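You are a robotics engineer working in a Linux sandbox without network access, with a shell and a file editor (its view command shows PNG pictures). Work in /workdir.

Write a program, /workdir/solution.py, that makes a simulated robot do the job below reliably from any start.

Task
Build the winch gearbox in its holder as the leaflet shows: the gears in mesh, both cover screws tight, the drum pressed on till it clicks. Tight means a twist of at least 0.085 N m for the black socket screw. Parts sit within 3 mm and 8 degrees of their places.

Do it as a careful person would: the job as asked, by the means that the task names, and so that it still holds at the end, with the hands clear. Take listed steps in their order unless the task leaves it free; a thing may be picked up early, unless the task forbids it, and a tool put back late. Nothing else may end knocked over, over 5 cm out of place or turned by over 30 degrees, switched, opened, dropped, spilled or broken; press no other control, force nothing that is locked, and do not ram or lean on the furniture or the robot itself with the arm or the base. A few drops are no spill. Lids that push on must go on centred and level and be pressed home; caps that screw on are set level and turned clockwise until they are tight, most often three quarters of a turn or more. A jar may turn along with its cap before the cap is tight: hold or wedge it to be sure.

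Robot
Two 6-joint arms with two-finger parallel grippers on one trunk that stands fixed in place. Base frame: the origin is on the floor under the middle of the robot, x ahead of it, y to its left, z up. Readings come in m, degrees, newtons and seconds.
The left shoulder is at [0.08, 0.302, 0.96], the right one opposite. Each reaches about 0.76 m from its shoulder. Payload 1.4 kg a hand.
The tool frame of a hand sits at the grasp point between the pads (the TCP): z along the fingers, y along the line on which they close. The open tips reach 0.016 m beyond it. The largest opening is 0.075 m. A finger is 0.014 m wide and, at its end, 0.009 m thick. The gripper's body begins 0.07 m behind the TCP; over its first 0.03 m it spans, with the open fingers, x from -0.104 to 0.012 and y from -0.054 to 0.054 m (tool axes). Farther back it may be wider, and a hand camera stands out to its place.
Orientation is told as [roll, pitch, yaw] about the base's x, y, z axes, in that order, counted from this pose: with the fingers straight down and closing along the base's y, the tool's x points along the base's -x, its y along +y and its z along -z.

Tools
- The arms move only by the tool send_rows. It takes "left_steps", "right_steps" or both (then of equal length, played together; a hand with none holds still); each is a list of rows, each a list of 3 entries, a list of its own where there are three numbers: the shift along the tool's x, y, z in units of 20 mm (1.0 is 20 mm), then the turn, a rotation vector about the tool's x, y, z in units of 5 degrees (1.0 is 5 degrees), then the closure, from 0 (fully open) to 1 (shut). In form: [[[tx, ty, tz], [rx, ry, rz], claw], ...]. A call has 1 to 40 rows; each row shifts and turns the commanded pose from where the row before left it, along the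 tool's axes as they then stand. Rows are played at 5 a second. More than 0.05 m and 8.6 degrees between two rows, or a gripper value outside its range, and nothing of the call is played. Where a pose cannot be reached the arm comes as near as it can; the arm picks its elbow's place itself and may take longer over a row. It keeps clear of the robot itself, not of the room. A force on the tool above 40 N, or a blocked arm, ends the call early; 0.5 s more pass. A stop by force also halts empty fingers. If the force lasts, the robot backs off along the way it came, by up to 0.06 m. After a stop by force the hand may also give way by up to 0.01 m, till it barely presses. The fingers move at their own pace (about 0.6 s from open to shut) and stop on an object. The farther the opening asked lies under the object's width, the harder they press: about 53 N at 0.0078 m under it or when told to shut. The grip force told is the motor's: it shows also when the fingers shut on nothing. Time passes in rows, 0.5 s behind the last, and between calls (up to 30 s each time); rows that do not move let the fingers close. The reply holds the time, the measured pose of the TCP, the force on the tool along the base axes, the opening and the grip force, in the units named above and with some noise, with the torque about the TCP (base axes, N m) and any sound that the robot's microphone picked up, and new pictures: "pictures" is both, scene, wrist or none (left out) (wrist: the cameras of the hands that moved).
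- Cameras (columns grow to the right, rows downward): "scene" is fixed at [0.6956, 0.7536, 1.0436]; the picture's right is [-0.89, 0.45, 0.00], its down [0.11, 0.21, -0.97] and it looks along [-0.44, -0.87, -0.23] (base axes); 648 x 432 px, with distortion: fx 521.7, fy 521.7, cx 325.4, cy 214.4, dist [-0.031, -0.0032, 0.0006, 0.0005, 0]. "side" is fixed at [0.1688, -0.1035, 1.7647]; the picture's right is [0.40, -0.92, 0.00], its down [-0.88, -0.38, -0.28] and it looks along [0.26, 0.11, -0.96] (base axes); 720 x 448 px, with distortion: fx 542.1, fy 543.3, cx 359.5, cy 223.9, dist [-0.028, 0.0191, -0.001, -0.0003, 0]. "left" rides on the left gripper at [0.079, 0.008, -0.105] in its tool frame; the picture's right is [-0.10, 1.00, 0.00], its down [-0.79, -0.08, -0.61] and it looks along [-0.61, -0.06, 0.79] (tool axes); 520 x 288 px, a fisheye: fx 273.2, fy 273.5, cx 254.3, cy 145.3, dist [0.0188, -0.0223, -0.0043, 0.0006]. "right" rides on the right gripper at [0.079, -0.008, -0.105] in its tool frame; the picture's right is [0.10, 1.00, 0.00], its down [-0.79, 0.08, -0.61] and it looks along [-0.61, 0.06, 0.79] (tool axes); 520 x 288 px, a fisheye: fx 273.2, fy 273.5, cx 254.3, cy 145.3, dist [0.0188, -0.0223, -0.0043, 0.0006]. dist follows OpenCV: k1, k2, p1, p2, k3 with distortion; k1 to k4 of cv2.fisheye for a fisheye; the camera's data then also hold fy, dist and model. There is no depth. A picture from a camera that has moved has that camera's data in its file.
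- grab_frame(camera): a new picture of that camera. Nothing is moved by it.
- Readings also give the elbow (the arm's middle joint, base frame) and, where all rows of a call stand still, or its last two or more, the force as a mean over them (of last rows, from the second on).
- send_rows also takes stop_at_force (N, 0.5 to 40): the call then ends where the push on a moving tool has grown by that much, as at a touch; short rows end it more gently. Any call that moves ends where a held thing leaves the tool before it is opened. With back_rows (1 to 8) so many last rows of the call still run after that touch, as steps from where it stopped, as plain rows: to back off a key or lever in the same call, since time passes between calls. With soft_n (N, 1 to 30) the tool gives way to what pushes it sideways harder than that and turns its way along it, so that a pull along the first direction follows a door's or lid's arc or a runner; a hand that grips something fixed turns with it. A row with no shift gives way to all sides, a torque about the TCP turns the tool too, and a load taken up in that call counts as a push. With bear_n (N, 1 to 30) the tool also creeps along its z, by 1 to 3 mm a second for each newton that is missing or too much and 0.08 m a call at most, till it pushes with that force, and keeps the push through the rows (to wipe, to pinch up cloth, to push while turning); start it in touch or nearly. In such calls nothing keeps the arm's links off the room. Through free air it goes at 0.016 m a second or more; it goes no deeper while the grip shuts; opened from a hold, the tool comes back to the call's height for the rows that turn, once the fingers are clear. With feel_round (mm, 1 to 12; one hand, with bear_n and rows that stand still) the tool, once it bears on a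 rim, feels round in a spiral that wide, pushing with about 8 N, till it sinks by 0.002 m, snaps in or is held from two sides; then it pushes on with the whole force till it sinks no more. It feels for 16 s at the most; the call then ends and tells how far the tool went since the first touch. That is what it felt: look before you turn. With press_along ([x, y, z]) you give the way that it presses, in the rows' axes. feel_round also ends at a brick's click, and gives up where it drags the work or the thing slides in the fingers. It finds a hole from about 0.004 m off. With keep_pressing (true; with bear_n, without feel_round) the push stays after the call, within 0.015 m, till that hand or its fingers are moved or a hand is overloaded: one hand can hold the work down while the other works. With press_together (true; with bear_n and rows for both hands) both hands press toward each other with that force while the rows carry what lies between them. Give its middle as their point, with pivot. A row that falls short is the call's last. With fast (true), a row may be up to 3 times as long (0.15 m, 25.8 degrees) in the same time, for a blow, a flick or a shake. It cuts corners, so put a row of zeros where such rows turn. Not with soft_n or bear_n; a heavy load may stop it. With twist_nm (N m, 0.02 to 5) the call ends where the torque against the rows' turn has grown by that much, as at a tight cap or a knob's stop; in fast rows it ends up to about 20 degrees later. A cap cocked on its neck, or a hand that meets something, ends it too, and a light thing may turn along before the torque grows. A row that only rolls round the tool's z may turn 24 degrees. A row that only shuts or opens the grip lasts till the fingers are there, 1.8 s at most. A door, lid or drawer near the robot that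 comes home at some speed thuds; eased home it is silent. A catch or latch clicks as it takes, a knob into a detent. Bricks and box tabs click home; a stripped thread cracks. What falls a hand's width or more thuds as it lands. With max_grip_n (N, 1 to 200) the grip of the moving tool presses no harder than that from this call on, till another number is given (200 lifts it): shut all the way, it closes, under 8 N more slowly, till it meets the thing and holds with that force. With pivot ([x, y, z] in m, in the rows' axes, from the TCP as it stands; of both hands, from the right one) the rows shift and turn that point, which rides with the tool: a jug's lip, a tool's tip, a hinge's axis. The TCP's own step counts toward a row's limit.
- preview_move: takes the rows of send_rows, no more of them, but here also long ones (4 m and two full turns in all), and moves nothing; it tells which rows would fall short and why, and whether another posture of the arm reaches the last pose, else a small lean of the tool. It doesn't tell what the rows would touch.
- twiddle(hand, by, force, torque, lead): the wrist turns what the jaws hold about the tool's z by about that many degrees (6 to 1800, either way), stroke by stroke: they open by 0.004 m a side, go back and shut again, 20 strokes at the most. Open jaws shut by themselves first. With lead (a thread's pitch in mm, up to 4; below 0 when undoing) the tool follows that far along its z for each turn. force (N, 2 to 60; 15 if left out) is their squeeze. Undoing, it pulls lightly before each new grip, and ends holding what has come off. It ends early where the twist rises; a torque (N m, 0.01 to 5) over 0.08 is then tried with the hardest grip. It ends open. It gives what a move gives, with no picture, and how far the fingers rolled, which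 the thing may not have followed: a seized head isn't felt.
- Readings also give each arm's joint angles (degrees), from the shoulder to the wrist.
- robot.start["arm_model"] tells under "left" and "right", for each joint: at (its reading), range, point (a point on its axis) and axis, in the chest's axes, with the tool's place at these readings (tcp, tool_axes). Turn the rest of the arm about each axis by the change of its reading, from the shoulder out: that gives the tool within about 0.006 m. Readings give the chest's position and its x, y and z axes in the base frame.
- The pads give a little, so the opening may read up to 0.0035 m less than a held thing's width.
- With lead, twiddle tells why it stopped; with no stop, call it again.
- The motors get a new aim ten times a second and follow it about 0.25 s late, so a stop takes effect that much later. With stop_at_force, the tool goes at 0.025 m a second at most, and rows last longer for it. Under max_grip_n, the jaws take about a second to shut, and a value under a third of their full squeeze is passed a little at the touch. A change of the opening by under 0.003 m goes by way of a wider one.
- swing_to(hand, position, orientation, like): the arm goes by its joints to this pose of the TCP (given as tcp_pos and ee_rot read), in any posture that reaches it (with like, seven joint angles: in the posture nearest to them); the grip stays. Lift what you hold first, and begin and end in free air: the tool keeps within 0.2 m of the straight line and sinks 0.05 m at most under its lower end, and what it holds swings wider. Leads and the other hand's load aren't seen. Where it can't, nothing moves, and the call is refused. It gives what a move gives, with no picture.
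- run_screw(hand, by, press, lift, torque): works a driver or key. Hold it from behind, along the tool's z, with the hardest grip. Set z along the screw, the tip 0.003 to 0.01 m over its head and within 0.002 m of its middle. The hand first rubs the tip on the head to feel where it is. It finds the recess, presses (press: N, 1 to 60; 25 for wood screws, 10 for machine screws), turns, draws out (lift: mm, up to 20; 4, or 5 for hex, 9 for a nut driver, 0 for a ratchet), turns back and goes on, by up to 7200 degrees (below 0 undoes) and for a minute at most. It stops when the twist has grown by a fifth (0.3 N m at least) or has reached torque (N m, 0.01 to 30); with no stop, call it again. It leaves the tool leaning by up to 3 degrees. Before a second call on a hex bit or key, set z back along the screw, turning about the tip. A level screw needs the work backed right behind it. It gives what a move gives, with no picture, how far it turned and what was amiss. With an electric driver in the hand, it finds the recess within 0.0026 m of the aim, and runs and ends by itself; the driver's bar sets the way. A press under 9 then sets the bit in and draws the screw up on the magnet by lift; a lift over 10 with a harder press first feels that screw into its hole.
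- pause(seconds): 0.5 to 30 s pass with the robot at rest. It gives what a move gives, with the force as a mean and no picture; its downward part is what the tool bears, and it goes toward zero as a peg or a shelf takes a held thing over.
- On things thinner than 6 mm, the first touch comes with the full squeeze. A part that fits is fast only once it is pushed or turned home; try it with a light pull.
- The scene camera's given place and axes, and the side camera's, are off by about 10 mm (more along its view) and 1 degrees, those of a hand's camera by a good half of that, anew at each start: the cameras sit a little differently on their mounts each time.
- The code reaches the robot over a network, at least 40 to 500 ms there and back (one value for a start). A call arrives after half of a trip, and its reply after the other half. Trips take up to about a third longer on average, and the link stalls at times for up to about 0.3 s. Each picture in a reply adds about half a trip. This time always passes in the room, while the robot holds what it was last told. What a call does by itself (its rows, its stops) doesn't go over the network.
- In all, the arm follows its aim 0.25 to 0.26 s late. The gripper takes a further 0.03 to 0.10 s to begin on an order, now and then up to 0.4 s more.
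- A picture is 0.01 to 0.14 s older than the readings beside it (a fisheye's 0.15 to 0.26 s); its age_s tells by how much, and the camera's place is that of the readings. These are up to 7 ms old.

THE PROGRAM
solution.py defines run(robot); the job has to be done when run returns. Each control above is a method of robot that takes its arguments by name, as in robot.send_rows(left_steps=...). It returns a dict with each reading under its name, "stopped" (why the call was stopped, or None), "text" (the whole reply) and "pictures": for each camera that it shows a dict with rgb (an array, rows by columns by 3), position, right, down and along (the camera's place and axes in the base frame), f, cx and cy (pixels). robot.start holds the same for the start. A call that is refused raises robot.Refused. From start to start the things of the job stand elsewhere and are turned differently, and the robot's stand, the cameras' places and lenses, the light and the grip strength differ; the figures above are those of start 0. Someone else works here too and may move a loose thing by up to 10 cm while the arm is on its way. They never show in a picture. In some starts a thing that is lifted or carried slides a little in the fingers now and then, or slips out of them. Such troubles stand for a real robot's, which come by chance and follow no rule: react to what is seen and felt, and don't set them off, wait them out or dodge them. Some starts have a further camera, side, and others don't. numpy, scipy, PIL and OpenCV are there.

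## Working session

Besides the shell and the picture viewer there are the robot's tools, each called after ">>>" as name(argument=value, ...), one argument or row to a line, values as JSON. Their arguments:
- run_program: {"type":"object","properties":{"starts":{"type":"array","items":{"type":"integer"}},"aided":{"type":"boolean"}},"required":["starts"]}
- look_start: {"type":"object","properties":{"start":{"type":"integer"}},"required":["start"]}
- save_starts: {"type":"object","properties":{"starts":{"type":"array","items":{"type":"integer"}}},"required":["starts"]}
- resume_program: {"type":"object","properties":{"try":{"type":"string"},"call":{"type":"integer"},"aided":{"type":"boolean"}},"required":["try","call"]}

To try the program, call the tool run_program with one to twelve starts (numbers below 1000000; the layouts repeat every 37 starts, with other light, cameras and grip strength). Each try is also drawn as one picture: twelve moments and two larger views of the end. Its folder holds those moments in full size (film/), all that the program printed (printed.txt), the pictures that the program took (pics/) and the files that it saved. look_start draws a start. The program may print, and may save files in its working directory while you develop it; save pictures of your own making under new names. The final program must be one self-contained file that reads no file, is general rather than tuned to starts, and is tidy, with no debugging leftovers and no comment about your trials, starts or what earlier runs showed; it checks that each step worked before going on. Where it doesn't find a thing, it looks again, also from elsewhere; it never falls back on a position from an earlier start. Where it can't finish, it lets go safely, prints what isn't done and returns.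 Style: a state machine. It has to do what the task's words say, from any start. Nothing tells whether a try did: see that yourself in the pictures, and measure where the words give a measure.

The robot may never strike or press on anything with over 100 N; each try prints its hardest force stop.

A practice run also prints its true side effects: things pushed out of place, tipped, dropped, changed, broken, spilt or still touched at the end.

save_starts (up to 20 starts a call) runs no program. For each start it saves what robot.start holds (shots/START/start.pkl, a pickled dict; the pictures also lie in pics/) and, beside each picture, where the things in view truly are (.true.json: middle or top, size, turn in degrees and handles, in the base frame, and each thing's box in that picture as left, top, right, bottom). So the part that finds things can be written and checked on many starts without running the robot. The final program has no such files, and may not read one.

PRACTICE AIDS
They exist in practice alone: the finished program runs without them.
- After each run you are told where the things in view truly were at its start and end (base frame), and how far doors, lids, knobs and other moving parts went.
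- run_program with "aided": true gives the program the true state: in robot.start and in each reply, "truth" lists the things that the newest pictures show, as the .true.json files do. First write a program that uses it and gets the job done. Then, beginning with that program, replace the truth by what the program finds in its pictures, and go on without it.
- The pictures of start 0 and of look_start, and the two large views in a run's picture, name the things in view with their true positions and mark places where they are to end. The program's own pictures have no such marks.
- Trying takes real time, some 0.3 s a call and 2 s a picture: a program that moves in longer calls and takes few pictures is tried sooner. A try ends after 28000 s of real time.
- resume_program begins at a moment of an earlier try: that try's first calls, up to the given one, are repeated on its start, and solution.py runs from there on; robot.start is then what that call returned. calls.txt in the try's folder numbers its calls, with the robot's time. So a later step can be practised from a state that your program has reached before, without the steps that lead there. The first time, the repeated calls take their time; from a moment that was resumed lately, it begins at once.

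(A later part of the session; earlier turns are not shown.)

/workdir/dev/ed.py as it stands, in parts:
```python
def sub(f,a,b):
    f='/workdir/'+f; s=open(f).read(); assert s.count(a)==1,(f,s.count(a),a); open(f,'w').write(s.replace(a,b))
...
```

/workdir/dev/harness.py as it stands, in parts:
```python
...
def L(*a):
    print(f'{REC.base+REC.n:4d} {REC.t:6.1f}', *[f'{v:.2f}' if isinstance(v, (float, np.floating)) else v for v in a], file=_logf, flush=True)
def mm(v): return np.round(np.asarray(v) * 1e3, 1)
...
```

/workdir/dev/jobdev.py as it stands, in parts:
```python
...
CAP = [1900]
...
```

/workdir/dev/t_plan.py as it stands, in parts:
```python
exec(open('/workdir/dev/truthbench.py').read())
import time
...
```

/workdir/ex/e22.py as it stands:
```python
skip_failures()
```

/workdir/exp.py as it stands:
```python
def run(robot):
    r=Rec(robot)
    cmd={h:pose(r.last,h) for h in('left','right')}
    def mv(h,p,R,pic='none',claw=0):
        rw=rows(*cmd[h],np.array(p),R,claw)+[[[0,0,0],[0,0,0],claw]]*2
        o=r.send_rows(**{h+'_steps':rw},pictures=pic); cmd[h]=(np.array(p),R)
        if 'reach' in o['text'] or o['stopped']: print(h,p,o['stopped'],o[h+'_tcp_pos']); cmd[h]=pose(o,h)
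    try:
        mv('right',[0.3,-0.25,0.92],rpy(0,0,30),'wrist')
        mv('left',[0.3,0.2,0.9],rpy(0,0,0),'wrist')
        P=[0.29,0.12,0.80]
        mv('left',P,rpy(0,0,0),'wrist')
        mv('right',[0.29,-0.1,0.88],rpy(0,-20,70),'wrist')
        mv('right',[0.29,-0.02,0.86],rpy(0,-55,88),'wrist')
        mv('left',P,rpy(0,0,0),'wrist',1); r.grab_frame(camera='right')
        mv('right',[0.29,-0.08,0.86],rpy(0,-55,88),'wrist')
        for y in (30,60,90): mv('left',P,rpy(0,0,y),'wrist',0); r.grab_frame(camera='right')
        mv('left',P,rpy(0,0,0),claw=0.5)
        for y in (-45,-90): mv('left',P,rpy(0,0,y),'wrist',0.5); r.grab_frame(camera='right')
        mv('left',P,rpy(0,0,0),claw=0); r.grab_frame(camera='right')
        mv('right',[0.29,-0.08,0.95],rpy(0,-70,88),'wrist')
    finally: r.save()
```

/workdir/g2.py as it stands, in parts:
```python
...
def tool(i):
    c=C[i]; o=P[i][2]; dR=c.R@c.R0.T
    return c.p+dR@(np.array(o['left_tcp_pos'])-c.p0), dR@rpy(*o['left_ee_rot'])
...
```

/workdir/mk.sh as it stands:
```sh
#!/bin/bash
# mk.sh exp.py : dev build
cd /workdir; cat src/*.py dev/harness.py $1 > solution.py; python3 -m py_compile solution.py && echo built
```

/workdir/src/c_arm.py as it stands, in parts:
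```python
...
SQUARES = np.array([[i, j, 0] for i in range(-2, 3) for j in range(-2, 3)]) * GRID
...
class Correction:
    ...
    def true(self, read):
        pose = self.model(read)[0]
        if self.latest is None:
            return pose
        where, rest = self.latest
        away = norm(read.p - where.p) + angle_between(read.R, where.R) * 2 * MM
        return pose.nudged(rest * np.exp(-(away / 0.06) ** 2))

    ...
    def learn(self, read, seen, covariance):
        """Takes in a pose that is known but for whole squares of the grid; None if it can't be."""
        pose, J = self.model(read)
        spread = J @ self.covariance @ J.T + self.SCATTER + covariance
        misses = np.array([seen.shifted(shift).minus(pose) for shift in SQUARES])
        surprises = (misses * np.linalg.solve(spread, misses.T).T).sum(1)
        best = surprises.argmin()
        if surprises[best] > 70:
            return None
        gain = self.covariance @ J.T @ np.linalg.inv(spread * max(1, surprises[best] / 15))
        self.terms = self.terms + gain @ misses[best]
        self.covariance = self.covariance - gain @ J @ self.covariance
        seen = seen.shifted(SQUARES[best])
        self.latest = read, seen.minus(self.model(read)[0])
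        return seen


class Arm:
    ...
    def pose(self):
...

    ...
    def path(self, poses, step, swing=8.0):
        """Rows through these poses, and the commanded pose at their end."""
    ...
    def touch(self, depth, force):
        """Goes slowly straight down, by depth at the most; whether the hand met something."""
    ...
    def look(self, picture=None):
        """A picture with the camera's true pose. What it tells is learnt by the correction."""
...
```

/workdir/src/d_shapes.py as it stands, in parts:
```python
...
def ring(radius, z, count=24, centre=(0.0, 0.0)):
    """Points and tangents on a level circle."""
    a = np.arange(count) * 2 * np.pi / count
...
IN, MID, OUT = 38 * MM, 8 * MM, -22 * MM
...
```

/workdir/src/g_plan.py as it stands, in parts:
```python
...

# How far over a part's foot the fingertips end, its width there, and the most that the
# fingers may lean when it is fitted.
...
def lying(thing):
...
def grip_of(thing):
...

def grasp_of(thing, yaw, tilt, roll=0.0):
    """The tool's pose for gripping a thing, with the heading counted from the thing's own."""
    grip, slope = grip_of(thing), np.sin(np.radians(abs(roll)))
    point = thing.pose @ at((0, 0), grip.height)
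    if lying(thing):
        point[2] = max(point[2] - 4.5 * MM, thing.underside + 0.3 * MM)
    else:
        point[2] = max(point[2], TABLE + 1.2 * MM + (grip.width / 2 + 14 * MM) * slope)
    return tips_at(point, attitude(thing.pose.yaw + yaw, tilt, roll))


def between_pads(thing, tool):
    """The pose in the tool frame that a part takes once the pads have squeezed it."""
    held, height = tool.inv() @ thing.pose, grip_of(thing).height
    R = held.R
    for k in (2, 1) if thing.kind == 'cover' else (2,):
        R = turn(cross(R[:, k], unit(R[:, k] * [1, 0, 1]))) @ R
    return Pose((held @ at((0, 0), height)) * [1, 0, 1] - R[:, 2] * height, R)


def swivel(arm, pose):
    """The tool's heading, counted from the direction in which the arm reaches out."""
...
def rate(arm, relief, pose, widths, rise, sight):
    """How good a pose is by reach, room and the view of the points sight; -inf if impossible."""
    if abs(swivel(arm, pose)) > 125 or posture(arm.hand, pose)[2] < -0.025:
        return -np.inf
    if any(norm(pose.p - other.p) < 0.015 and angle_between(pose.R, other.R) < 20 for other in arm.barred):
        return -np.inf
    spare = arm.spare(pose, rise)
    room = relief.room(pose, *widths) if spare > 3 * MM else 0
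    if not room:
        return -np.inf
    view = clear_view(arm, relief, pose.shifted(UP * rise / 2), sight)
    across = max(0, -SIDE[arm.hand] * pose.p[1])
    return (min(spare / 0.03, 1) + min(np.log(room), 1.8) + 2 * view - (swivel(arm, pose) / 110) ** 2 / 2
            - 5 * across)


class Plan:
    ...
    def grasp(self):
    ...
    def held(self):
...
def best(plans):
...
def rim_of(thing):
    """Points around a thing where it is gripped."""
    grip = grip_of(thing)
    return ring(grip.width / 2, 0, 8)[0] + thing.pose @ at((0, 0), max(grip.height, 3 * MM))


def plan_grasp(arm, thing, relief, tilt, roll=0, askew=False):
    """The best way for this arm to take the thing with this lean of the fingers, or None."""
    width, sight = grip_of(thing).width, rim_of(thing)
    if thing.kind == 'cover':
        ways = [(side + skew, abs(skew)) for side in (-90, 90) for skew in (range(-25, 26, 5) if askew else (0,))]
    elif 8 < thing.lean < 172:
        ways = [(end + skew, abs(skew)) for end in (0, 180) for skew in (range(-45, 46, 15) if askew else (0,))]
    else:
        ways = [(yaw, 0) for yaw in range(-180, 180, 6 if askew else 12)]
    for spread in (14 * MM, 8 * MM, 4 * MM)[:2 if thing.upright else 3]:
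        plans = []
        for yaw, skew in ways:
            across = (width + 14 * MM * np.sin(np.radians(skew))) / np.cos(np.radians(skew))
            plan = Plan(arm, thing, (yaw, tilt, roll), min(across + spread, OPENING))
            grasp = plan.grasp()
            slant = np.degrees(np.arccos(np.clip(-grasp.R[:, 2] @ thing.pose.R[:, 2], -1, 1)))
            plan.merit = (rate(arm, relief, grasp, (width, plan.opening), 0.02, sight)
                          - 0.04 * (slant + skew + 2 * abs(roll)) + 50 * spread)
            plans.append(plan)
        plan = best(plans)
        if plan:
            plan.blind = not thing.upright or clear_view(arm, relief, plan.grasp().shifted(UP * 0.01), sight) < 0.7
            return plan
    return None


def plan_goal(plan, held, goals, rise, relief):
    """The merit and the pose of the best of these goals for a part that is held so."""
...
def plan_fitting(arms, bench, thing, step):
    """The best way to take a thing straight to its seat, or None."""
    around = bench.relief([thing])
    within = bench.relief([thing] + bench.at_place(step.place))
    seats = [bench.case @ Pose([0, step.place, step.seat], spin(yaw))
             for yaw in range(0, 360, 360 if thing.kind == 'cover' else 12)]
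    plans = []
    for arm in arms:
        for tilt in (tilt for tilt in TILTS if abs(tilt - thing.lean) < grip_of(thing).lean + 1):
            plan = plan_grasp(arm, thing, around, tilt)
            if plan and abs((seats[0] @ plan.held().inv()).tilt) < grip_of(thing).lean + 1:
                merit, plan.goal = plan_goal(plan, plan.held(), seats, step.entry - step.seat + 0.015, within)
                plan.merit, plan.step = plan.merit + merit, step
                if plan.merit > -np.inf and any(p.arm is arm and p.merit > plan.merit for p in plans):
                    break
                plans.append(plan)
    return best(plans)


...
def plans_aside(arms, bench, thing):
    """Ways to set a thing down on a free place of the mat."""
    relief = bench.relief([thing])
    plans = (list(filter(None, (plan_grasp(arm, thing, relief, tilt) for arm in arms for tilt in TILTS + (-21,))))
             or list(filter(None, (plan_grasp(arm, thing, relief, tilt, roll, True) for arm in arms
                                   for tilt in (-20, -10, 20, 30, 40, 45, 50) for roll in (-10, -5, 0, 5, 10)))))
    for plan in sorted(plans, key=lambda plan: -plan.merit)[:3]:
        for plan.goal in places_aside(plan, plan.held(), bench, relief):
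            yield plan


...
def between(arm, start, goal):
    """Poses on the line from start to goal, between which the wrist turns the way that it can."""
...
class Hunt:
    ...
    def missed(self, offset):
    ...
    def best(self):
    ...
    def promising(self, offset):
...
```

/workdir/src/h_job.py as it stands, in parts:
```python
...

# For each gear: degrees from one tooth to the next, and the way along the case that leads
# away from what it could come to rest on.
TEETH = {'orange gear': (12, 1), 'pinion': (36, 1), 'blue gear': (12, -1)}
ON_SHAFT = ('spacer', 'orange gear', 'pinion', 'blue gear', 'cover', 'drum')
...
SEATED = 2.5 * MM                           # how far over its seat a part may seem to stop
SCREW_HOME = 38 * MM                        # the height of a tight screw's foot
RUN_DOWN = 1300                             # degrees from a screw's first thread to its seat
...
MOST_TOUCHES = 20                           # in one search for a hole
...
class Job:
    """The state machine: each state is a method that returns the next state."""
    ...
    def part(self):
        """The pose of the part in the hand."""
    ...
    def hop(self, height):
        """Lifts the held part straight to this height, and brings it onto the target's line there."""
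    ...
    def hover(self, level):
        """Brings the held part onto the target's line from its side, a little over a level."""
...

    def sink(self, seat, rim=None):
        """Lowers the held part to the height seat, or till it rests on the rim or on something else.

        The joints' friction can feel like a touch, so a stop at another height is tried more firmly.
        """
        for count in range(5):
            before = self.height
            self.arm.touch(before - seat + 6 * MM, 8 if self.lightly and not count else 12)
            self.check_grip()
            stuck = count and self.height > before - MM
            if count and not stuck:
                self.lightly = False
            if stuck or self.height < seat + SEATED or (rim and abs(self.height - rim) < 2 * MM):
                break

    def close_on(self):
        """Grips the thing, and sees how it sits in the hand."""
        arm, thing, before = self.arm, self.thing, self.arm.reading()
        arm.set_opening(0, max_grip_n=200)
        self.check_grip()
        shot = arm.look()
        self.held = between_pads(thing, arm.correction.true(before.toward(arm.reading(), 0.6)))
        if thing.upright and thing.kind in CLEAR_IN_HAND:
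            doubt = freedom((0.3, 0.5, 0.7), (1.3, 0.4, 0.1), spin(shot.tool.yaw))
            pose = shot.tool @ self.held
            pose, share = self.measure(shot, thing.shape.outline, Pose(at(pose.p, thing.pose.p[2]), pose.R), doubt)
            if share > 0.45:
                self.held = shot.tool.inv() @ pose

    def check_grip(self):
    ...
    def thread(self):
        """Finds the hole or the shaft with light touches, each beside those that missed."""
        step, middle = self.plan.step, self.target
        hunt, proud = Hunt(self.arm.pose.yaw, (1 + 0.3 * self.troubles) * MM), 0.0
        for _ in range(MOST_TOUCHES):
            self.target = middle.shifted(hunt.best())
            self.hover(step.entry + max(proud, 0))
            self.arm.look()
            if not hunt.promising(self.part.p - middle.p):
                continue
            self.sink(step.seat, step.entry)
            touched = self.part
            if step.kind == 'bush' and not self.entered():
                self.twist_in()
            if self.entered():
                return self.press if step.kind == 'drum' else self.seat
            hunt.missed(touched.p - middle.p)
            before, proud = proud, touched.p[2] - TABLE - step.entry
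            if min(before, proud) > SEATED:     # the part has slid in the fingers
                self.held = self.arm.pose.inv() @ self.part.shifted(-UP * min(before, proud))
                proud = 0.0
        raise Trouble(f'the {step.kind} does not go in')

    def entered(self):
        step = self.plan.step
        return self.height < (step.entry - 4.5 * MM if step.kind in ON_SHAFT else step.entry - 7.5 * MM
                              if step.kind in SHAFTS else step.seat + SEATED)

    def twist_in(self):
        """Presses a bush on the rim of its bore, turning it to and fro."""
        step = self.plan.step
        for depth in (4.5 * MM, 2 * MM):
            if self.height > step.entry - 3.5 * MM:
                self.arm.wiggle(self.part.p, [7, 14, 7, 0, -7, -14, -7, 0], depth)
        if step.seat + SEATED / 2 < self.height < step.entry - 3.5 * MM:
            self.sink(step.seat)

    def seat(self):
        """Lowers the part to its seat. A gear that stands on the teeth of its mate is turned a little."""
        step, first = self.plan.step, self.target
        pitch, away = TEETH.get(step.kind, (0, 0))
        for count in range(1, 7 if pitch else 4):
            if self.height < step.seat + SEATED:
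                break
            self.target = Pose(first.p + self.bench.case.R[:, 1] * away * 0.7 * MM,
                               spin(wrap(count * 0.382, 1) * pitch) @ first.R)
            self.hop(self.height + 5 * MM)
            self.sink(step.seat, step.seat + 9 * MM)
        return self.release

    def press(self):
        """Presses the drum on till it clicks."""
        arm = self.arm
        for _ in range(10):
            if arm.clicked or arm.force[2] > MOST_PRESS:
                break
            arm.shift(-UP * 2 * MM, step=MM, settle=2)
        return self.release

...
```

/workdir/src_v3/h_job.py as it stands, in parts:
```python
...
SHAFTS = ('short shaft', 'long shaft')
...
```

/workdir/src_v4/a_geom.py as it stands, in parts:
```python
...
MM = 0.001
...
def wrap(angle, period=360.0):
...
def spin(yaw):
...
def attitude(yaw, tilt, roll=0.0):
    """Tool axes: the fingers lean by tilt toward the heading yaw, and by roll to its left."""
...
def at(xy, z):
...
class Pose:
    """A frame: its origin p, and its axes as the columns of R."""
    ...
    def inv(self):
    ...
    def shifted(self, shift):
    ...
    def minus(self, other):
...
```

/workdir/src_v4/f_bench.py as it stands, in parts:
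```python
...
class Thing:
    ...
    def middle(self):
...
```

View /workdir/v/a.png

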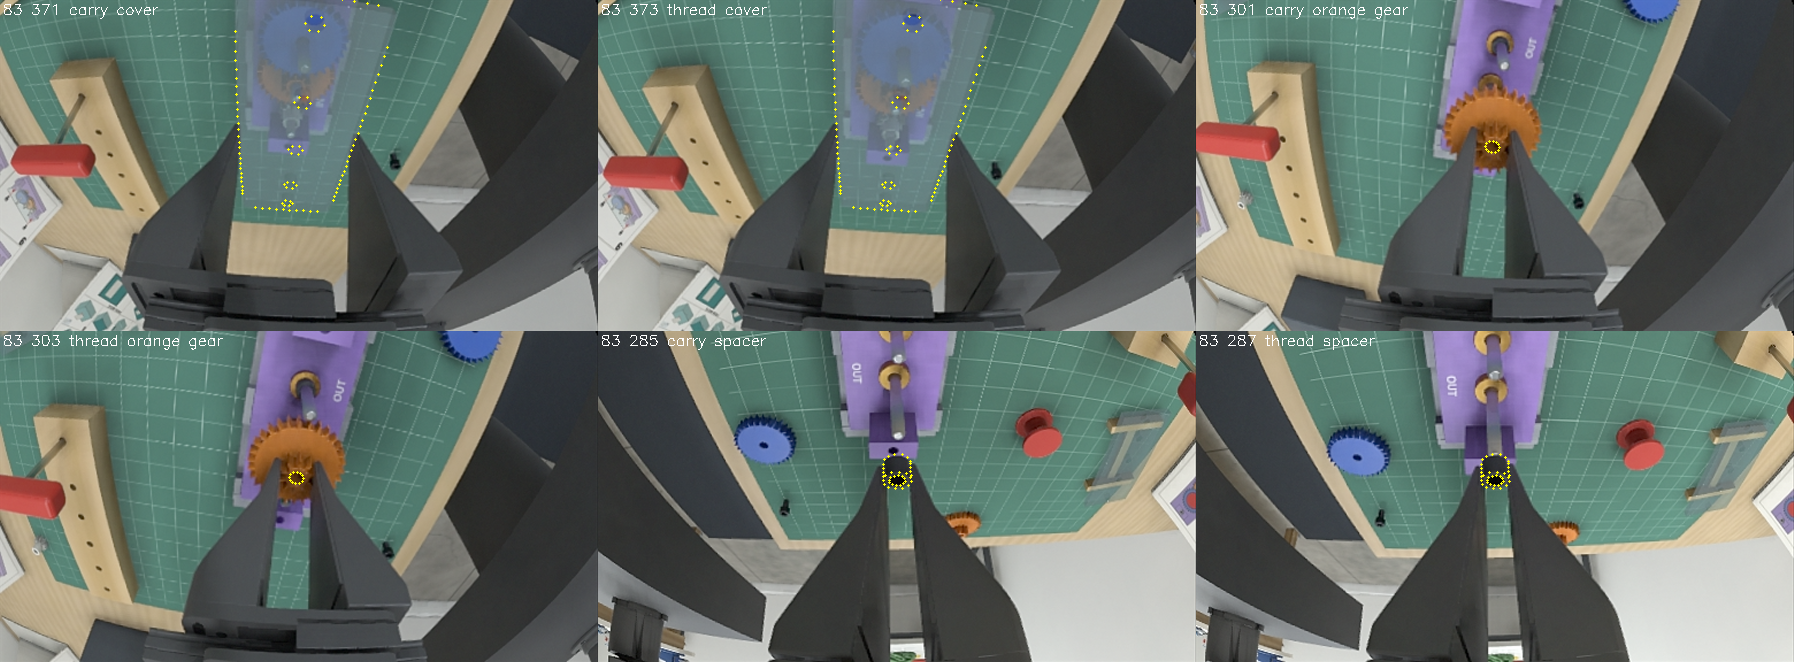

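```bash
cd /workdir && cat > /tmp/ed1.py <<'E'
import sys; sys.path.insert(0,'/workdir/dev')
from ed import *
f='src/c_arm.py'
between(f,"        misses = np.array([seen.shifted(shift).minus(pose)","        self.latest = read, seen","""        expected = self.true(read)
        misses = np.array([seen.shifted(shift).minus(expected) for shift in SQUARES])
        surprises = (misses * np.linalg.solve(spread, misses.T).T).sum(1)
        if surprises.min() > 70:
            return None
        seen = seen.shifted(SQUARES[surprises.argmin()])
        miss = seen.minus(pose)
        gain = self.covariance @ J.T @ np.linalg.inv(spread * max(1, miss @ np.linalg.solve(spread, miss) / 15))
        self.terms = self.terms + gain @ miss
        self.covariance = self.covariance - gain @ J @ self.covariance
""")
f='src/g_plan.py'
between(f,"# How far over a part's foot","PORCH =",'''# How far over a part's foot the fingertips end, its width there, and the least and the most
# that the fingers may lean when it is fitted.
Grip = collections.namedtuple('Grip', 'height width least most')
GRIPS = {kind: Grip(height * MM, width * MM, *leans) for kind, height, width, *leans in (
    ('bush', 8.4, 17, -15, 25), ('short shaft', 31, 6, -50, 50), ('long shaft', 46, 6, -50, 50),
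    ('spacer', 2, 11, 0, 15), ('orange gear', 10.5, 18, 0, 15), ('pinion', 10.5, 11, 0, 15),
    ('blue gear', 2, 48, 0, 15), ('cover', 1, 54, 0, 15), ('screw', 10.7, 10, -15, 25), ('drum', 8, 30, -7, 15))}
# The same for parts on their side or head, with the fingertips a little under that point of the axis.
LYING_GRIPS = {kind: Grip(height * MM, width * MM, -lean, lean) for kind, height, width, lean in (
    ('bush', 6.7, 17, 0), ('short shaft', 35, 6, 50), ('long shaft', 50, 6, 50), ('spacer', 1.5, 11, 0),
    ('pinion', 1.5, 18, 0), ('screw', 11.5, 10, 35), ('drum', 17, 30, 0))}
STEADY_TILT = 8                     # at this lean, a load from below does not bend the wrist aside
TILTS = (STEADY_TILT, 12, 15, 20, 25, 30, 40, 47, 50), (4, 0, -7, -14)
''')
between(f,"def grasp_of(","    if lying(thing):",'''def grip_point(thing):
    """Where a part is gripped, in its own frame. The cover is held by the hole that meets its shaft first."""
    return at((0, (OUT + 5 * MM) * (thing.kind == 'cover')), grip_of(thing).height)


def may_lean(thing, tilt):
    return grip_of(thing).least - 1 < tilt < grip_of(thing).most + 1


def grasp_of(thing, yaw, tilt, roll=0.0):
    """The tool's pose for gripping a thing, with the heading counted from the thing's own."""
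    grip, slope = grip_of(thing), np.sin(np.radians(abs(roll)))
    point = thing.pose @ grip_point(thing)
''')
sub(f,"held, height = tool.inv() @ thing.pose, grip_of(thing).height","held, point = tool.inv() @ thing.pose, grip_point(thing)")
sub(f,"(held @ at((0, 0), height)) * [1, 0, 1] - R[:, 2] * height","(held @ point) * [1, 0, 1] - R @ point")
sub(f,"""    return (min(spare / 0.03, 1) + min(np.log(room), 1.8) + 2 * view - (swivel(arm, pose) / 110) ** 2 / 2
            - 5 * across)""","""    return (min(spare / 0.03, 1) - (min(spare - 0.016, 0) / 0.008) ** 2 + min(np.log(room), 1.8) + 2 * view
            - (swivel(arm, pose) / 110) ** 2 / 2 - 5 * across)""")
sub(f,"""    grip = grip_of(thing)
    return ring(grip.width / 2, 0, 8)[0] + thing.pose @ at((0, 0), max(grip.height, 3 * MM))""","""    return ring(grip_of(thing).width / 2, 0, 8)[0] + thing.pose @ np.maximum(grip_point(thing), (-1, -1, 3 * MM))""")
sub(f,"""            slant = np.degrees(np.arccos(np.clip(-grasp.R[:, 2] @ thing.pose.R[:, 2], -1, 1)))""","""            steady = grasp.R @ attitude(0, STEADY_TILT)[2]
            slant = np.degrees(np.arccos(np.clip(steady @ thing.pose.R[:, 2], -1, 1)))""")
between(f,"    for arm in arms:\n        for tilt in (tilt","    return best(plans)","""    for arm, tilts in itertools.product(arms, TILTS):
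        for tilt in (tilt for tilt in tilts if may_lean(thing, tilt - thing.lean)):
            plan = plan_grasp(arm, thing, around, tilt)
            if plan and may_lean(thing, (seats[0] @ plan.held().inv()).tilt):
                merit, plan.goal = plan_goal(plan, plan.held(), seats, step.entry - step.seat + 0.015, within)
                plan.merit, plan.step = plan.merit + merit, step
                if plan.merit > -np.inf and any(p.arm is arm and p.merit > plan.merit for p in plans):
                    break
                plans.append(plan)
""")
sub(f,"for tilt in TILTS + (-21,))))","for tilt in sum(TILTS, (-21,)))))")
f='src/h_job.py'
sub(f,"""# For each gear: degrees from one tooth to the next, and the way along the case that leads
# away from what it could come to rest on.
TEETH = {'orange gear': (12, 1), 'pinion': (36, 1), 'blue gear': (12, -1)}""","""# For the parts that can catch on a neighbour a little over their seat: the degrees over which
# to vary their turn, and the way along the case that leads away from that neighbour.
CATCHES = {'orange gear': (12, 1), 'pinion': (36, 1), 'blue gear': (12, -1), 'cover': (2, 0)}""")
sub(f,"SCREW_HOME =","PECK = 3.5 * MM                             # how far past a level the hand aims to try whether a part passes\nSCREW_HOME =")
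between(f,"    def sink(self","    def close_on",'''    def sink(self, level, rim=None, past=6 * MM):
        """Lowers the held part, aiming a little past a level, till it rests there, on the rim or on something else.

        The joints' friction can feel like a touch, so a stop at another height is tried more firmly.
        """
        for count in range(5):
            before = self.height
            stopped = self.arm.touch(before - level + past, 8 if self.lightly and not count else 12)
            self.check_grip()
            stuck = count and self.height > before - MM
            if count and not stuck:
                self.lightly = False
            if stuck or not stopped or self.height < level + SEATED or (rim and abs(self.height - rim) < 2 * MM):
                break

    def passes(self, level, misses=0):
        """Whether the held part gets under a level. If it stops there, it bears too lightly to tip a shaft."""
        if self.height > level - PECK / 2:
            self.sink(level, past=PECK + min(misses, 10) * 0.25 * MM)
        return self.height < level - PECK / 2

''')
between(f,"        for _ in range(MOST_TOUCHES):","            hunt.missed(",'''        for misses in range(MOST_TOUCHES):
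            self.target = middle.shifted(hunt.best())
            self.hover(step.entry + max(proud, 0))
            self.arm.look()
            if not hunt.promising(self.part.p - middle.p):
                continue
            if step.kind in ON_SHAFT:
                entered = self.passes(step.entry, misses) and self.passes(step.entry - 4.5 * MM, misses)
            else:
                self.sink(step.seat, step.entry)
                entered = self.height < (step.entry - 7.5 * MM if step.kind in SHAFTS else step.seat + SEATED)
            touched = self.part
            if entered or step.kind == 'bush' and self.twist_in():
                return self.press if step.kind == 'drum' else self.seat
''')
between(f,"    def entered(self):","    def twist_in","")
sub(f,'''turning it to and fro."""''','''turning it to and fro; whether it went in."""''')
sub(f,"""            self.sink(step.seat)

    def seat""","""            self.sink(step.seat)
        return self.height < step.seat + SEATED

    def seat""")
between(f,"    def seat(self):","        for _ in range(10):",'''    def seat(self):
        """Lowers the part to its seat. One that catches, as a gear on its mate's teeth, is lifted and turned a little."""
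        step, first = self.plan.step, self.target
        pitch, away = CATCHES.get(step.kind, (0, 0))
        for misses in range(9 if pitch else 4):
            if misses:
                self.target = Pose(first.p + self.bench.case.R[:, 1] * away * 0.7 * MM,
                                   spin(wrap(misses * 0.382, 1) * pitch) @ first.R)
                self.hop(self.height + 5 * MM)
            if self.height > step.seat + SEATED and (not pitch or self.passes(step.seat + 8 * MM, 2 * misses)):
                self.sink(step.seat)
            if self.height < step.seat + SEATED:
                break
        return self.release

    def press(self):
        """Presses the drum on till it clicks."""
        arm = self.arm
        self.sink(self.plan.step.seat)
''')
E
python3 /tmp/ed1.py; cat dev/ed.py; grep -n "TILTS\|\.lean\b" src/g_plan.py src/h_job.py | head -30; grep -n "def attitude" -A8 src/a_geom.py; cat dev/t_plan.py
```

```text
def sub(f,a,b):
    f='/workdir/'+f; s=open(f).read(); assert s.count(a)==1,(f,s.count(a),a); open(f,'w').write(s.replace(a,b))
def between(f,a,z,b):
    """replaces from the start of a up to the start of z"""
    f='/workdir/'+f; s=open(f).read(); assert s.count(a)==1,(f,s.count(a),a); i=s.index(a); j=s.index(z,i+1); open(f,'w').write(s[:i]+b+s[j:])
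src/g_plan.py:29:TILTS = (STEADY_TILT, 12, 15, 20, 25, 30, 40, 47, 50), (4, 0, -7, -14)
src/g_plan.py:36:    return thing.lean > 45 and thing.kind in LYING_GRIPS
src/g_plan.py:130:    elif 8 < thing.lean < 172:
src/g_plan.py:168:    for arm, tilts in itertools.product(arms, TILTS):
src/g_plan.py:169:        for tilt in (tilt for tilt in tilts if may_lean(thing, tilt - thing.lean)):
src/g_plan.py:203:        rest = part.rested().lean
src/g_plan.py:204:        return rest + abs(part.lean - rest) + 3 * drop / MM, part.pose.shifted(UP * drop)
src/g_plan.py:229:    plans = (list(filter(None, (plan_grasp(arm, thing, relief, tilt) for arm in arms for tilt in sum(TILTS, (-21,)))))
68:def attitude(yaw, tilt, roll=0.0):
69-    """Tool axes: the fingers lean by tilt toward the heading yaw, and by roll to its left."""
70-    return spin(yaw) @ turn([np.radians(roll), 0, 0]) @ turn([0, -np.radians(tilt), 0]) @ FINGERS_DOWN
71-
72-
73-def at(xy, z):
74-    return np.array([xy[0], xy[1], z], float)
75-
76-
exec(open('/workdir/dev/truthbench.py').read())
import time
for s in map(int,sys.argv[1:]):
    B,T=full_bench(s); A=fake_arms(s); t0=time.time(); o=''
    for step in LEAFLET:
        for _ in range(2):
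            th=B.of_kind(step.kind); p=best(plan_fitting(A,B,t,step) for t in th) or best(plan_staging(A,B,t,step) for t in th)
            if not p: o+=f' NONE({step.kind} {np.round(th[0].pose.p[:2],2)})'; B.loose.remove(th[0]); B.fitted.append(Thing(step.kind,B.case@Pose([0,step.place,step.seat]))); break
            if p.step:
                o+=f' {step.kind[:2]}{p.arm.hand[0].upper()}{p.angles[1]}'+'n'*int(p.opening-GRIPS[step.kind].width<.01); B.loose.remove(p.thing); B.fitted.append(Thing(step.kind,p.goal)); break
            o+=f' [{p.arm.hand[0].upper()}{p.angles}]'; p.thing.pose=p.goal
    print(s,np.round(B.case.p[:2],2),f'{time.time()-t0:.0f}s',o,flush=True)
```

```bash
cd /workdir && (timeout 560 python3 dev/t_plan.py $(seq 0 2 36) > /tmp/p0.txt 2>&1 &  timeout 560 python3 dev/t_plan.py $(seq 1 2 35) > /tmp/p1.txt 2>&1; wait); sort -n /tmp/p0.txt /tmp/p1.txt | cut -c1-250
```

```text
0 [0.34 0.06] 10s  buL0 buL12 buL8 shL8 shL8 loL8 [L(-60, 25, 0)] spL0 [R(48, 40, 0)] orL15n piL15 blL8 coR8 scL12 scL20 drR8
1 [0.38 0.  ] 9s  buL0 buR8 buR20 shL8 shL12 loL15 spL12 orL8 piL15 blR8 coR8 scR8 scL25 drL8n
2 [ 0.33 -0.05] 9s  buL0 buR12 buL8 shL8 shL8 loL12 spL12 orR8 piL15 blR8 coR8 scL8 scR8 drR8
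3 [0.38 0.05] 8s  buL0 buL-7 buL25 shL8 shL8 loL12 spR12 orR8 piL15 blL8 [R(90, 30, 0)] coR8 scL8 scL8 drR8
4 [0.42 0.01] 9s  buL0 buL25 [R(60, 47, 0)] buL8 shL8 shL8 loL15 spR12 orL8 piL15 blR8 [R(70, 40, 0)] coR8 scR15 scR8 drR8
5 [0.38 0.02] 11s  buL0 buL12 buL8 shL12 shL15 loL20 spL12 orR8 [R(24, 40, 0)] piL15 blL8 coR12 scL0 [R(24, 40, 0)] scR8 drR8
6 [ 0.33 -0.1 ] 8s  buL0 buR8 buR12 shR40 shL20 loR30 spR15 orR15 piL15 blR8 coR8 scR8 scL20 drR8
7 [ 0.3  -0.06] 9s  buL4 buR8 buL25 shR25 shL8 loL8 spL8 [L(-144, 50, 0)] orR8 piR8 blR8 coR8 scL8 scL8 drR8
8 [0.28 0.05] 11s  buL0 buL25 [L(-120, 47, 0)] buL8 shL8 shL8 loL8 [R(120, 47, 0)] spL8 [R(36, -14, 0)] orR8 piL15 blL12 coR8 scL8 scR8 drL8
9 [ 0.33 -0.13] 8s  buL0 buR8 buR25 shR25 shL8 loR25 spR12 orR8 [L(-24, 25, 0)] piR8 blR8 coR4 scR8 scR20 drR8
10 [0.33 0.05] 12s  buL0 buR8 buR12 shL8 shL8 loL8 spL12 orR8 piL15 blR8 coR8 scL8 scR8 [R(72, 50, 5)] drL8
11 [0.38 0.05] 8s  buL0 buL12 buL4 shL8 shL8 loL12 spL12 orR8 piL15 blR8 coR15 scL8 scL8 [L(0, 40, 0)] drL8
12 [0.39 0.02] 8s  buL0 buL12 buL8 shL8 shL15 loL20 spL12 orR8 piR8 blR8 coR15 scL20 scR25 drR8
13 [0.33 0.  ] 8s  buL0 buR8 buL8 shL8 shL8 loL8 spR12 orR8 piL15 [R(24, 30, 0)] blL8 coR8 scL8 scR8 drR8
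14 [0.38 0.05] 10s  buL0 buL12 buL25 shL8 shL8 loL8 spL12 orL8 piL15 blR8 coR8 scL12 scL12 drR8
15 [ 0.38 -0.05] 13s  buL0 buL12 [R(84, 50, -5)] buR12 shR40 shL15 loL25 spL12 orR8 piL15 blR8 coR8 scR8 [L(-24, 40, 0)] scL15 drR8
16 [0.38 0.05] 10s  buL0 buL12 [L(24, 40, 0)] buL8 shL8 shL8 loL12 spR12 orR8 piL15 blR8 [L(-90, 47, 0)] coL15 scL8 [R(60, 47, 0)] scL8 drL8
17 [ 0.43 -0.1 ] 11s  buL8 buR8 buR12 shR40 shL25 loR30 [L(-12, 20, 0)] spR15 orR8 piR12 [R(0, 30, 0)] blR8 coR8 scR8 scR8 [R(12, 50, 0)] drR12
18 [ 0.48 -0.05] 32s  NONE(bush [0.45 0.28]) buR8 NONE(bush [0.71 0.07]) shL40 shL40 loL40 spR15 [L(-24, 8, 0)] orR15 piR15 blR8 [R(-70, 50, 10)] [R(-90, 15, 0)] scL15 scR15 drR8
19 [0.38 0.  ] 8s  buL0 buR8 buR25 shL8 shL8 loL8 [L(-12, 25, 0)] spL12 orL8 piR8 blR8 coR15 scL8 scR8 drR8
20 [0.33 0.05] 13s  buL0 buR8 buL12 shL8 shL8 loL8 [R(36, 30, 0)] spR12 orL8 piR4 blR8 coR8 scL8 scL4 drR8
21 [0.38 0.  ] 15s  buL0 buL25 [R(60, 45, 5)] buL8 shL8 shL12 loL15 spL12 orL8 piL15 blR8 coR15 scR8 scL20 drR8
22 [0.43 0.05] 16s  buL0 buR15 buL25 shL12 shL15 loL15 spL0 orR15 piL15 blR12 [R(70, 40, 0)] coR8 scL8 scL4 drR15
23 [0.38 0.  ] 8s  buL0 buL12 buL8 shL15 shL15 loL20 spL12 orR8 piL15 blR8 coR15 scL12 scR25 drR8
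24 [0.33 0.05] 14s  buL0 buL12 buL8 shL8 shL8 loL8 spL12 orL8 piR8 blR8 coR8 scL20 scL25 drR8
25 [0.48 0.1 ] 14s  buL0 buL8 buL20 shL40 shL40 loL40 spL12 orL8 [L(0, 30, 0)] piL15 [R(24, 8, 0)] blL15 [R(75, 45, 0)] coL0 scL8 scR25 drL8
26 [0.38 0.  ] 17s  buL0 buR8 buL20 shL8 shL12 loL15 spL12 orL8 [L(-12, 40, 0)] piL15 blR8 coR8 scR8 scR8 drR0
27 [ 0.31 -0.1 ] 16s  buL4 buR8 buL12 shR30 shR30 loR25 spR12 orR8 [R(12, 40, 0)] piL15 blR8 coR8 scR8 scR8 drR8
28 [0.28 0.09] 11s  buL-7 buL25 buL8 shL4 shL8 loL8 spL8 [R(168, 47, 0)] orL8 piR8 blL15 coL15 scL8 scR15 drL8
29 [0.33 0.  ] 16s  buL0 buR8 buL12 shL15 shL20 loL20 spL12 orL8 piL15 blR8 coR8 scL8 scR8 drL8
30 [0.38 0.  ] 11s  buL0 buL12 [L(-24, 30, 0)] buL8 shL15 shL20 loL20 spL12 orR8 piL15 [R(12, 30, 0)] blL8 coR8 scL8 scL8 drR8
31 [ 0.37 -0.  ] 15s  buL-7 buR8 buL8 shL8 shL8 loL15 spL12 orR8 piL15 blR8 coR15 scL8 [R(48, 47, 0)] scL8 drL8
32 [0.33 0.05] 9s  buL0 buL12 buL8 shL8 shL8 loL8 [L(-72, 40, 0)] spL0 orL8 piL15 blR8 coR15 scL20 scR8 drL8
33 [0.38 0.  ] 10s  buL0 buR8 buL8 shL20 shL25 loL25 spR12 orR8 piL15 blL8 [L(-90, 50, 0)] coR15 scL8 scR8 drR8
34 [0.28 0.05] 9s  buL0 buR12 buL4 shL8 shL8 loL8 spL8 orL8 [L(-36, -14, 0)] piL15 blR8 coR8 scL8 scL8 drR8
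35 [0.26 0.07] 18s  buL0 buL25 [R(108, 50, 0)] buL8 shL8 shL8 loL8 spL15 orL8 piL15 [R(0, -21, 0)] blL8 coR12 scR0 scL25 [R(168, 47, 0)] drL8
36 [ 0.38 -0.05] 9s  buL0 buL12 buL25 shR30 shL8 loL15 [L(-24, 40, 0)] spL12 orR8 piR12 blR8 coR8 scL8 scR15 drR12
```

```bash
cd /workdir && ./mk.sh "dev/jobdev.py ex/e22.py" && (time timeout 500 python3 dev/mock.py 3 1 ex/none.py) 2>&1 | tail -8; grep -c . /tmp/mock/log.txt; grep "TROUBLE\|Error" /tmp/mock/log.txt | head; tail -3 /tmp/mock/log.txt | cut -c1-150
```

```text
built
                  ^^^^^
NameError: name 'TEETH' is not defined

sim 19 calls 6 real 1 left 14

real	0m1.717s
user	0m1.700s
sys	0m0.084s
42
NameError: name 'TEETH' is not defined
                  ^^^^^
NameError: name 'TEETH' is not defined
```

```bash
cd /workdir && grep -n "TEETH" dev/*.py src/*.py | cut -c1-200; sed -i 's/TEETH/CATCHES/g' dev/mock.py; (time timeout 500 python3 dev/mock.py 3 1 ex/none.py) 2>&1 | tail -8; grep "TROUBLE\|Error" /tmp/mock/log.txt | head; grep -A22 "== thread cover" /tmp/mock/log.txt | cut -c1-130
```

```text
dev/mock.py:25:                if st.kind in TEETH and was > TABLE + st.seat + .008 and s.teeth: return TABLE + st.seat + .009
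not done: the screw
not done: the screw
not done: the drum
sim 656 calls 182 real 15 left 4

real	0m15.366s
user	0m15.285s
sys	0m0.299s
 115  345.9 !! TROUBLE the fingers stand 0 mm apart on the cover
 125  388.7 !! TROUBLE the fingers stand 0 mm apart on the cover
 135  431.7 !! TROUBLE the fingers stand 0 mm apart on the cover
 145  476.1 !! TROUBLE the fingers stand 0 mm apart on the cover
 155  520.5 !! TROUBLE the fingers stand 0 mm apart on the cover
 165  567.1 !! TROUBLE the fingers stand 0 mm apart on the cover
 175  615.5 !! TROUBLE the fingers stand 0 mm apart on the cover
 181  650.7 !! TROUBLE no way was found to take the cover
```

```bash
cd /workdir && sed -n 1,70p dev/mock.py
```

```text
"""logic dry run: python3 dev/mock.py LAYOUT SEED [exp files]; no vision"""
exec(open('/workdir/dev/truthbench.py').read())
import os, time
os.makedirs('/tmp/mock', exist_ok=True); os.chdir('/tmp/mock')
LAY, rng = int(sys.argv[1]), np.random.default_rng(int(sys.argv[2]))
for f in ['dev/harness.py', 'dev/jobdev.py'] + sys.argv[3:]: exec(compile(open('/workdir/' + f).read(), f, 'exec'))
from scipy.spatial.transform import Rotation
TRUE, _ = full_bench(LAY); ERR = float(os.environ.get('ERR', .7)); SLIP = float(os.environ.get('SLIP', 0))
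class Mock:
    class Refused(Exception): pass
    def __init__(s):
        s.start = pickle.load(open(f'/workdir/shots/{LAY}/start.pkl', 'rb')); s.t = 0
        s.pose = {h: Arm(s, h).reading() for h in HANDS}; s.w = {h: .075 for h in HANDS}; s.held = None; s.fit = []
    def reply(s, stopped=None, text=''):
        o = {'t': s.t, 'stopped': stopped, 'text': text, 'pictures': {h: s.start['pictures'][h] for h in HANDS}}
        for h in HANDS:
            o.update({h + '_tcp_pos': s.pose[h].p.tolist(), h + '_ee_rot': Rotation.from_matrix(s.pose[h].R @ FINGERS_DOWN).as_euler('xyz', degrees=True).tolist(), h + '_gripper_width': s.w[h], h + '_wrist_force': [0, 0, 0], h + '_wrist_torque': [0, 0, 0], h + '_gripper_force': 0})
        return o
    def floor(s, th, p, was):
        l = TRUE.case.inv() @ p
        for st in LEAFLET:
            off = norm(l[:2] - [0, st.place])
            if st.kind == th.kind and off < .006:
                if was > TABLE + st.entry - .001 and off > .001: return TABLE + st.entry
                if st.kind in CATCHES and was > TABLE + st.seat + .008 and s.teeth: return TABLE + st.seat + .009
                return TABLE + st.seat
        return TABLE
    def send_rows(s, left_steps=None, right_steps=None, **k):
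        h, rows = ('left', left_steps) if left_steps else ('right', right_steps); assert 0 < len(rows) <= 40; s.t += 1.1; s.teeth = rng.random() < .5
        for t, r, c in rows:
            t, r = np.array(t) * .02, np.array(r) * 5; assert norm(t) <= .0501 and (norm(r) <= 8.6 or (norm(r[:2]) + norm(t) < 1e-6 and norm(r) <= 24)) and 0 <= c <= 1, (t, r, c); s.t += .2
            old = s.pose[h]; new = old @ Pose(t, turn(np.radians(r))); s.pose[h] = new; w = OPENING * (1 - c)
            if s.held and s.held[0] == h:
                _, th, rel = s.held
                slip = norm(t) > .01 and rng.random() < SLIP
                if w > s.w[h] + .002 or slip:
                    p = (old @ rel).p; s.teeth = rng.random() < .2; z = s.floor(th, p, p[2]); s.held = None
                    if z > TABLE: th.pose = Pose(at(p, z), spin(th.pose.yaw))
                    elif slip:
                        rl = TRUE.relief([th])
                        while True:
                            q = laid(th.kind, p + at(rng.normal(0, .04, 2), 0), rng.uniform(0, 360), rng.choice(LEANS[th.kind])).on_level(TABLE)
                            if q.middle[0] > .2 and rl.under(q.pose @ q.shape.skin(), 3).max() <= TABLE: break
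                        th.pose = q.pose; L('#### SLIP', th.kind, mm(q.middle), round(q.pose.yaw), round(q.lean))
                    else: th.pose = th.rested().pose
                    if c == 1: s.w[h] = 0; return s.reply('the held thing left the tool')
                else:
                    th.pose = new @ rel; z = s.floor(th, th.pose.p, (old @ rel).p[2])
                    if th.underside < z - 1e-4:
                        s.pose[h] = new.shifted(UP * (z - th.underside)); th.pose = s.pose[h] @ rel
                        if 'stop_at_force' in k: return s.reply('the force on the tool changed by as much as was asked')
                    continue
            tip = new @ np.array([0, 0, .0125])
            near = [th for th in TRUE.loose if norm((th.middle - tip)[:2]) < (.014 if th.upright else .03) and th.underside - .002 < min((new @ HEEL)[2], (new @ TOE)[2]) < max(s_[:, 2].max() for s_ in th.solids())]
            if near and w < s.w[h] - .001 and c == 1 and s.w[h] > grip_of(near[0]).width:
                th = min(near, key=lambda th: abs(tip[2] - th.pose.p[2] - GRIPS[th.kind].height)); s.w[h] = grip_of(th).width - .0015
                if th.kind in REVERSIBLE and th.pose.R[:, 2] @ JOB.thing.pose.R[:, 2] < 0: th.reverse()
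                s.held = h, th, between_pads(th, new); continue
            s.w[h] = w
            if w < .0095 and 'stop_at_force' in k:
                low = (new @ HEEL)[2]; tops = [th.pose.p[2] + th.shape.height for th in TRUE.loose if norm((th.middle - tip)[:2]) < .012 and (w < .005 or 'shaft' not in th.kind)]
                if tops and low < max(tops): s.pose[h] = new.shifted(UP * (max(tops) - low)); return s.reply('the force on the tool changed by as much as was asked')
        if 'twist_nm' in k and rng.random() < .5: return s.reply('the torque grew')
        return dict(s.reply(), heard='snap' if s.held and s.held[1].kind == 'drum' and s.held[1].pose.p[2] < .7925 and rng.random() < .5 else None)
    def grab_frame(s, camera): return s.reply()
    def preview_move(s, **k): return s.reply()
    def pause(s, seconds): return s.reply()
    def twiddle(s, hand, **k): s.w[hand] = .018; return s.reply(None, 'twist')
Correction.true = lambda s, p: p; Correction.read = lambda s, p, rounds=4: p
def _look(self, picture=None):
```

```bash
cd /workdir && sed -i "s/< (.014 if th.upright else .03)/< (.014 if th.upright and th.kind != 'cover' else .03)/" dev/mock.py; (timeout 500 python3 dev/mock.py 3 1 ex/none.py) 2>&1 | tail -3; grep "TROUBLE\|Error" /tmp/mock/log.txt | head; grep -A16 "== thread cover" /tmp/mock/log.txt | cut -c1-130;  grep -A12 "== thread drum" /tmp/mock/log.txt | cut -c1-130
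```

```text
sim 744 calls 259 real 8 left 0
 123  370.3 == thread cover
 124  373.0           hover move 8 ('rel', array([ 0. ,  0. , 69.5])) F [0 0 0] w 52.50   
 125  375.1          passes sink touch 5 ('rel', array([ 0.,  0., 62.])) F [0 0 0] w 52.50   
 126  377.0          passes sink touch 4 ('rel', array([ 0. ,  0. , 57.5])) F [0 0 0] w 52.50   
 126  377.0 == seat cover
 127  379.7          passes sink touch 8 ('rel', array([ 0. ,  0. , 46.5])) F [0 0 0] w 52.50   
 128  381.6          seat sink touch 7 ('rel', array([ 0.,  0., 42.])) F [0 0 0] w 52.50 STOP  
 129  383.1           let_go set_opening 2 ('rel', array([ 0.,  0., 42.])) F [0 0 0] w 61.00   
 129  383.1 == inspect cover
 130  385.8           rise shift 8 [380.   32.7 829.9] F [0 0 0] w 61.00   
 130  385.8       see_case [380.  50. 740.] d [0. 0. 0. 0. 0. 0.] share 0.70  
 130  385.8       inspect [380.  50. 782.] d [0. 0. 0. 0. 0. 0.] share 0.70  
 130  385.8       likeness 0.00
 130  385.8 == choose screw
 130  385.8    plan screw [394. 164. 740.] left (-12, 8, 0) 24.00 goal [380. 108. 782.] -36 step 10.29  tilt 8
 130  385.8 == approach screw
 131  392.1           travel move 26 [ 240. -430.  950.] F [0 0 0] w 61.00   
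 249  718.1 == thread drum
 250  721.8           hover move 13 ('rel', array([ 0. ,  0. , 69.5])) F [0 0 0] w 28.50   
 251  724.1          passes sink touch 6 ('rel', array([ 0.,  0., 62.])) F [0 0 0] w 28.50   
 252  726.0          passes sink touch 4 ('rel', array([ 0. ,  0. , 57.5])) F [0 0 0] w 28.50   
 252  726.0 == press drum
 253  727.9          press sink touch 8 ('rel', array([ 0.,  0., 52.])) F [0 0 0] w 28.50 STOP  
 254  730.0           press shift 5 ('rel', array([ 0.,  0., 52.])) F [0 0 0] w 28.50   
 255  732.1           press shift 5 ('rel', array([ 0.,  0., 52.])) F [0 0 0] w 28.50   
 256  734.2           press shift 5 ('rel', array([ 0.,  0., 52.])) F [0 0 0] w 28.50   
 257  735.7           let_go set_opening 2 ('rel', array([ 0.,  0., 52.])) F [0 0 0] w 37.00   
 257  735.7 == inspect drum
 258  738.4           rise shift 8 [379.8  27.8 846.7] F [0 0 0] w 37.00   
 258  738.4       see_case [380.  50. 740.] d [0. 0. 0. 0. 0. 0.] share 0.70  
```

```bash
cd /workdir && cat > ex/e23.py <<'E'
CAP[0] = 2000
_done = Job.done
def _d(self):
    T = REC.truth or []; c = [t for t in T if 'gearbox case' in t['name']]
    for t in T if c else ():
        d = np.array(t['centre']) - c[0]['centre']
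        if abs(d[0]) < .03 and abs(d[1]) < .07 and t['tilt'] > 20 and any(w in t['name'] for w in ('bush', 'shaft')):
            L('## BROKEN', t['name'], mm(d), t['tilt']); raise ValueError('broken')
    return _done(self)
Job.done = _d
E
./mk.sh "dev/jobdev.py ex/e23.py"; cp -r src src_v5
```

```text
built
```

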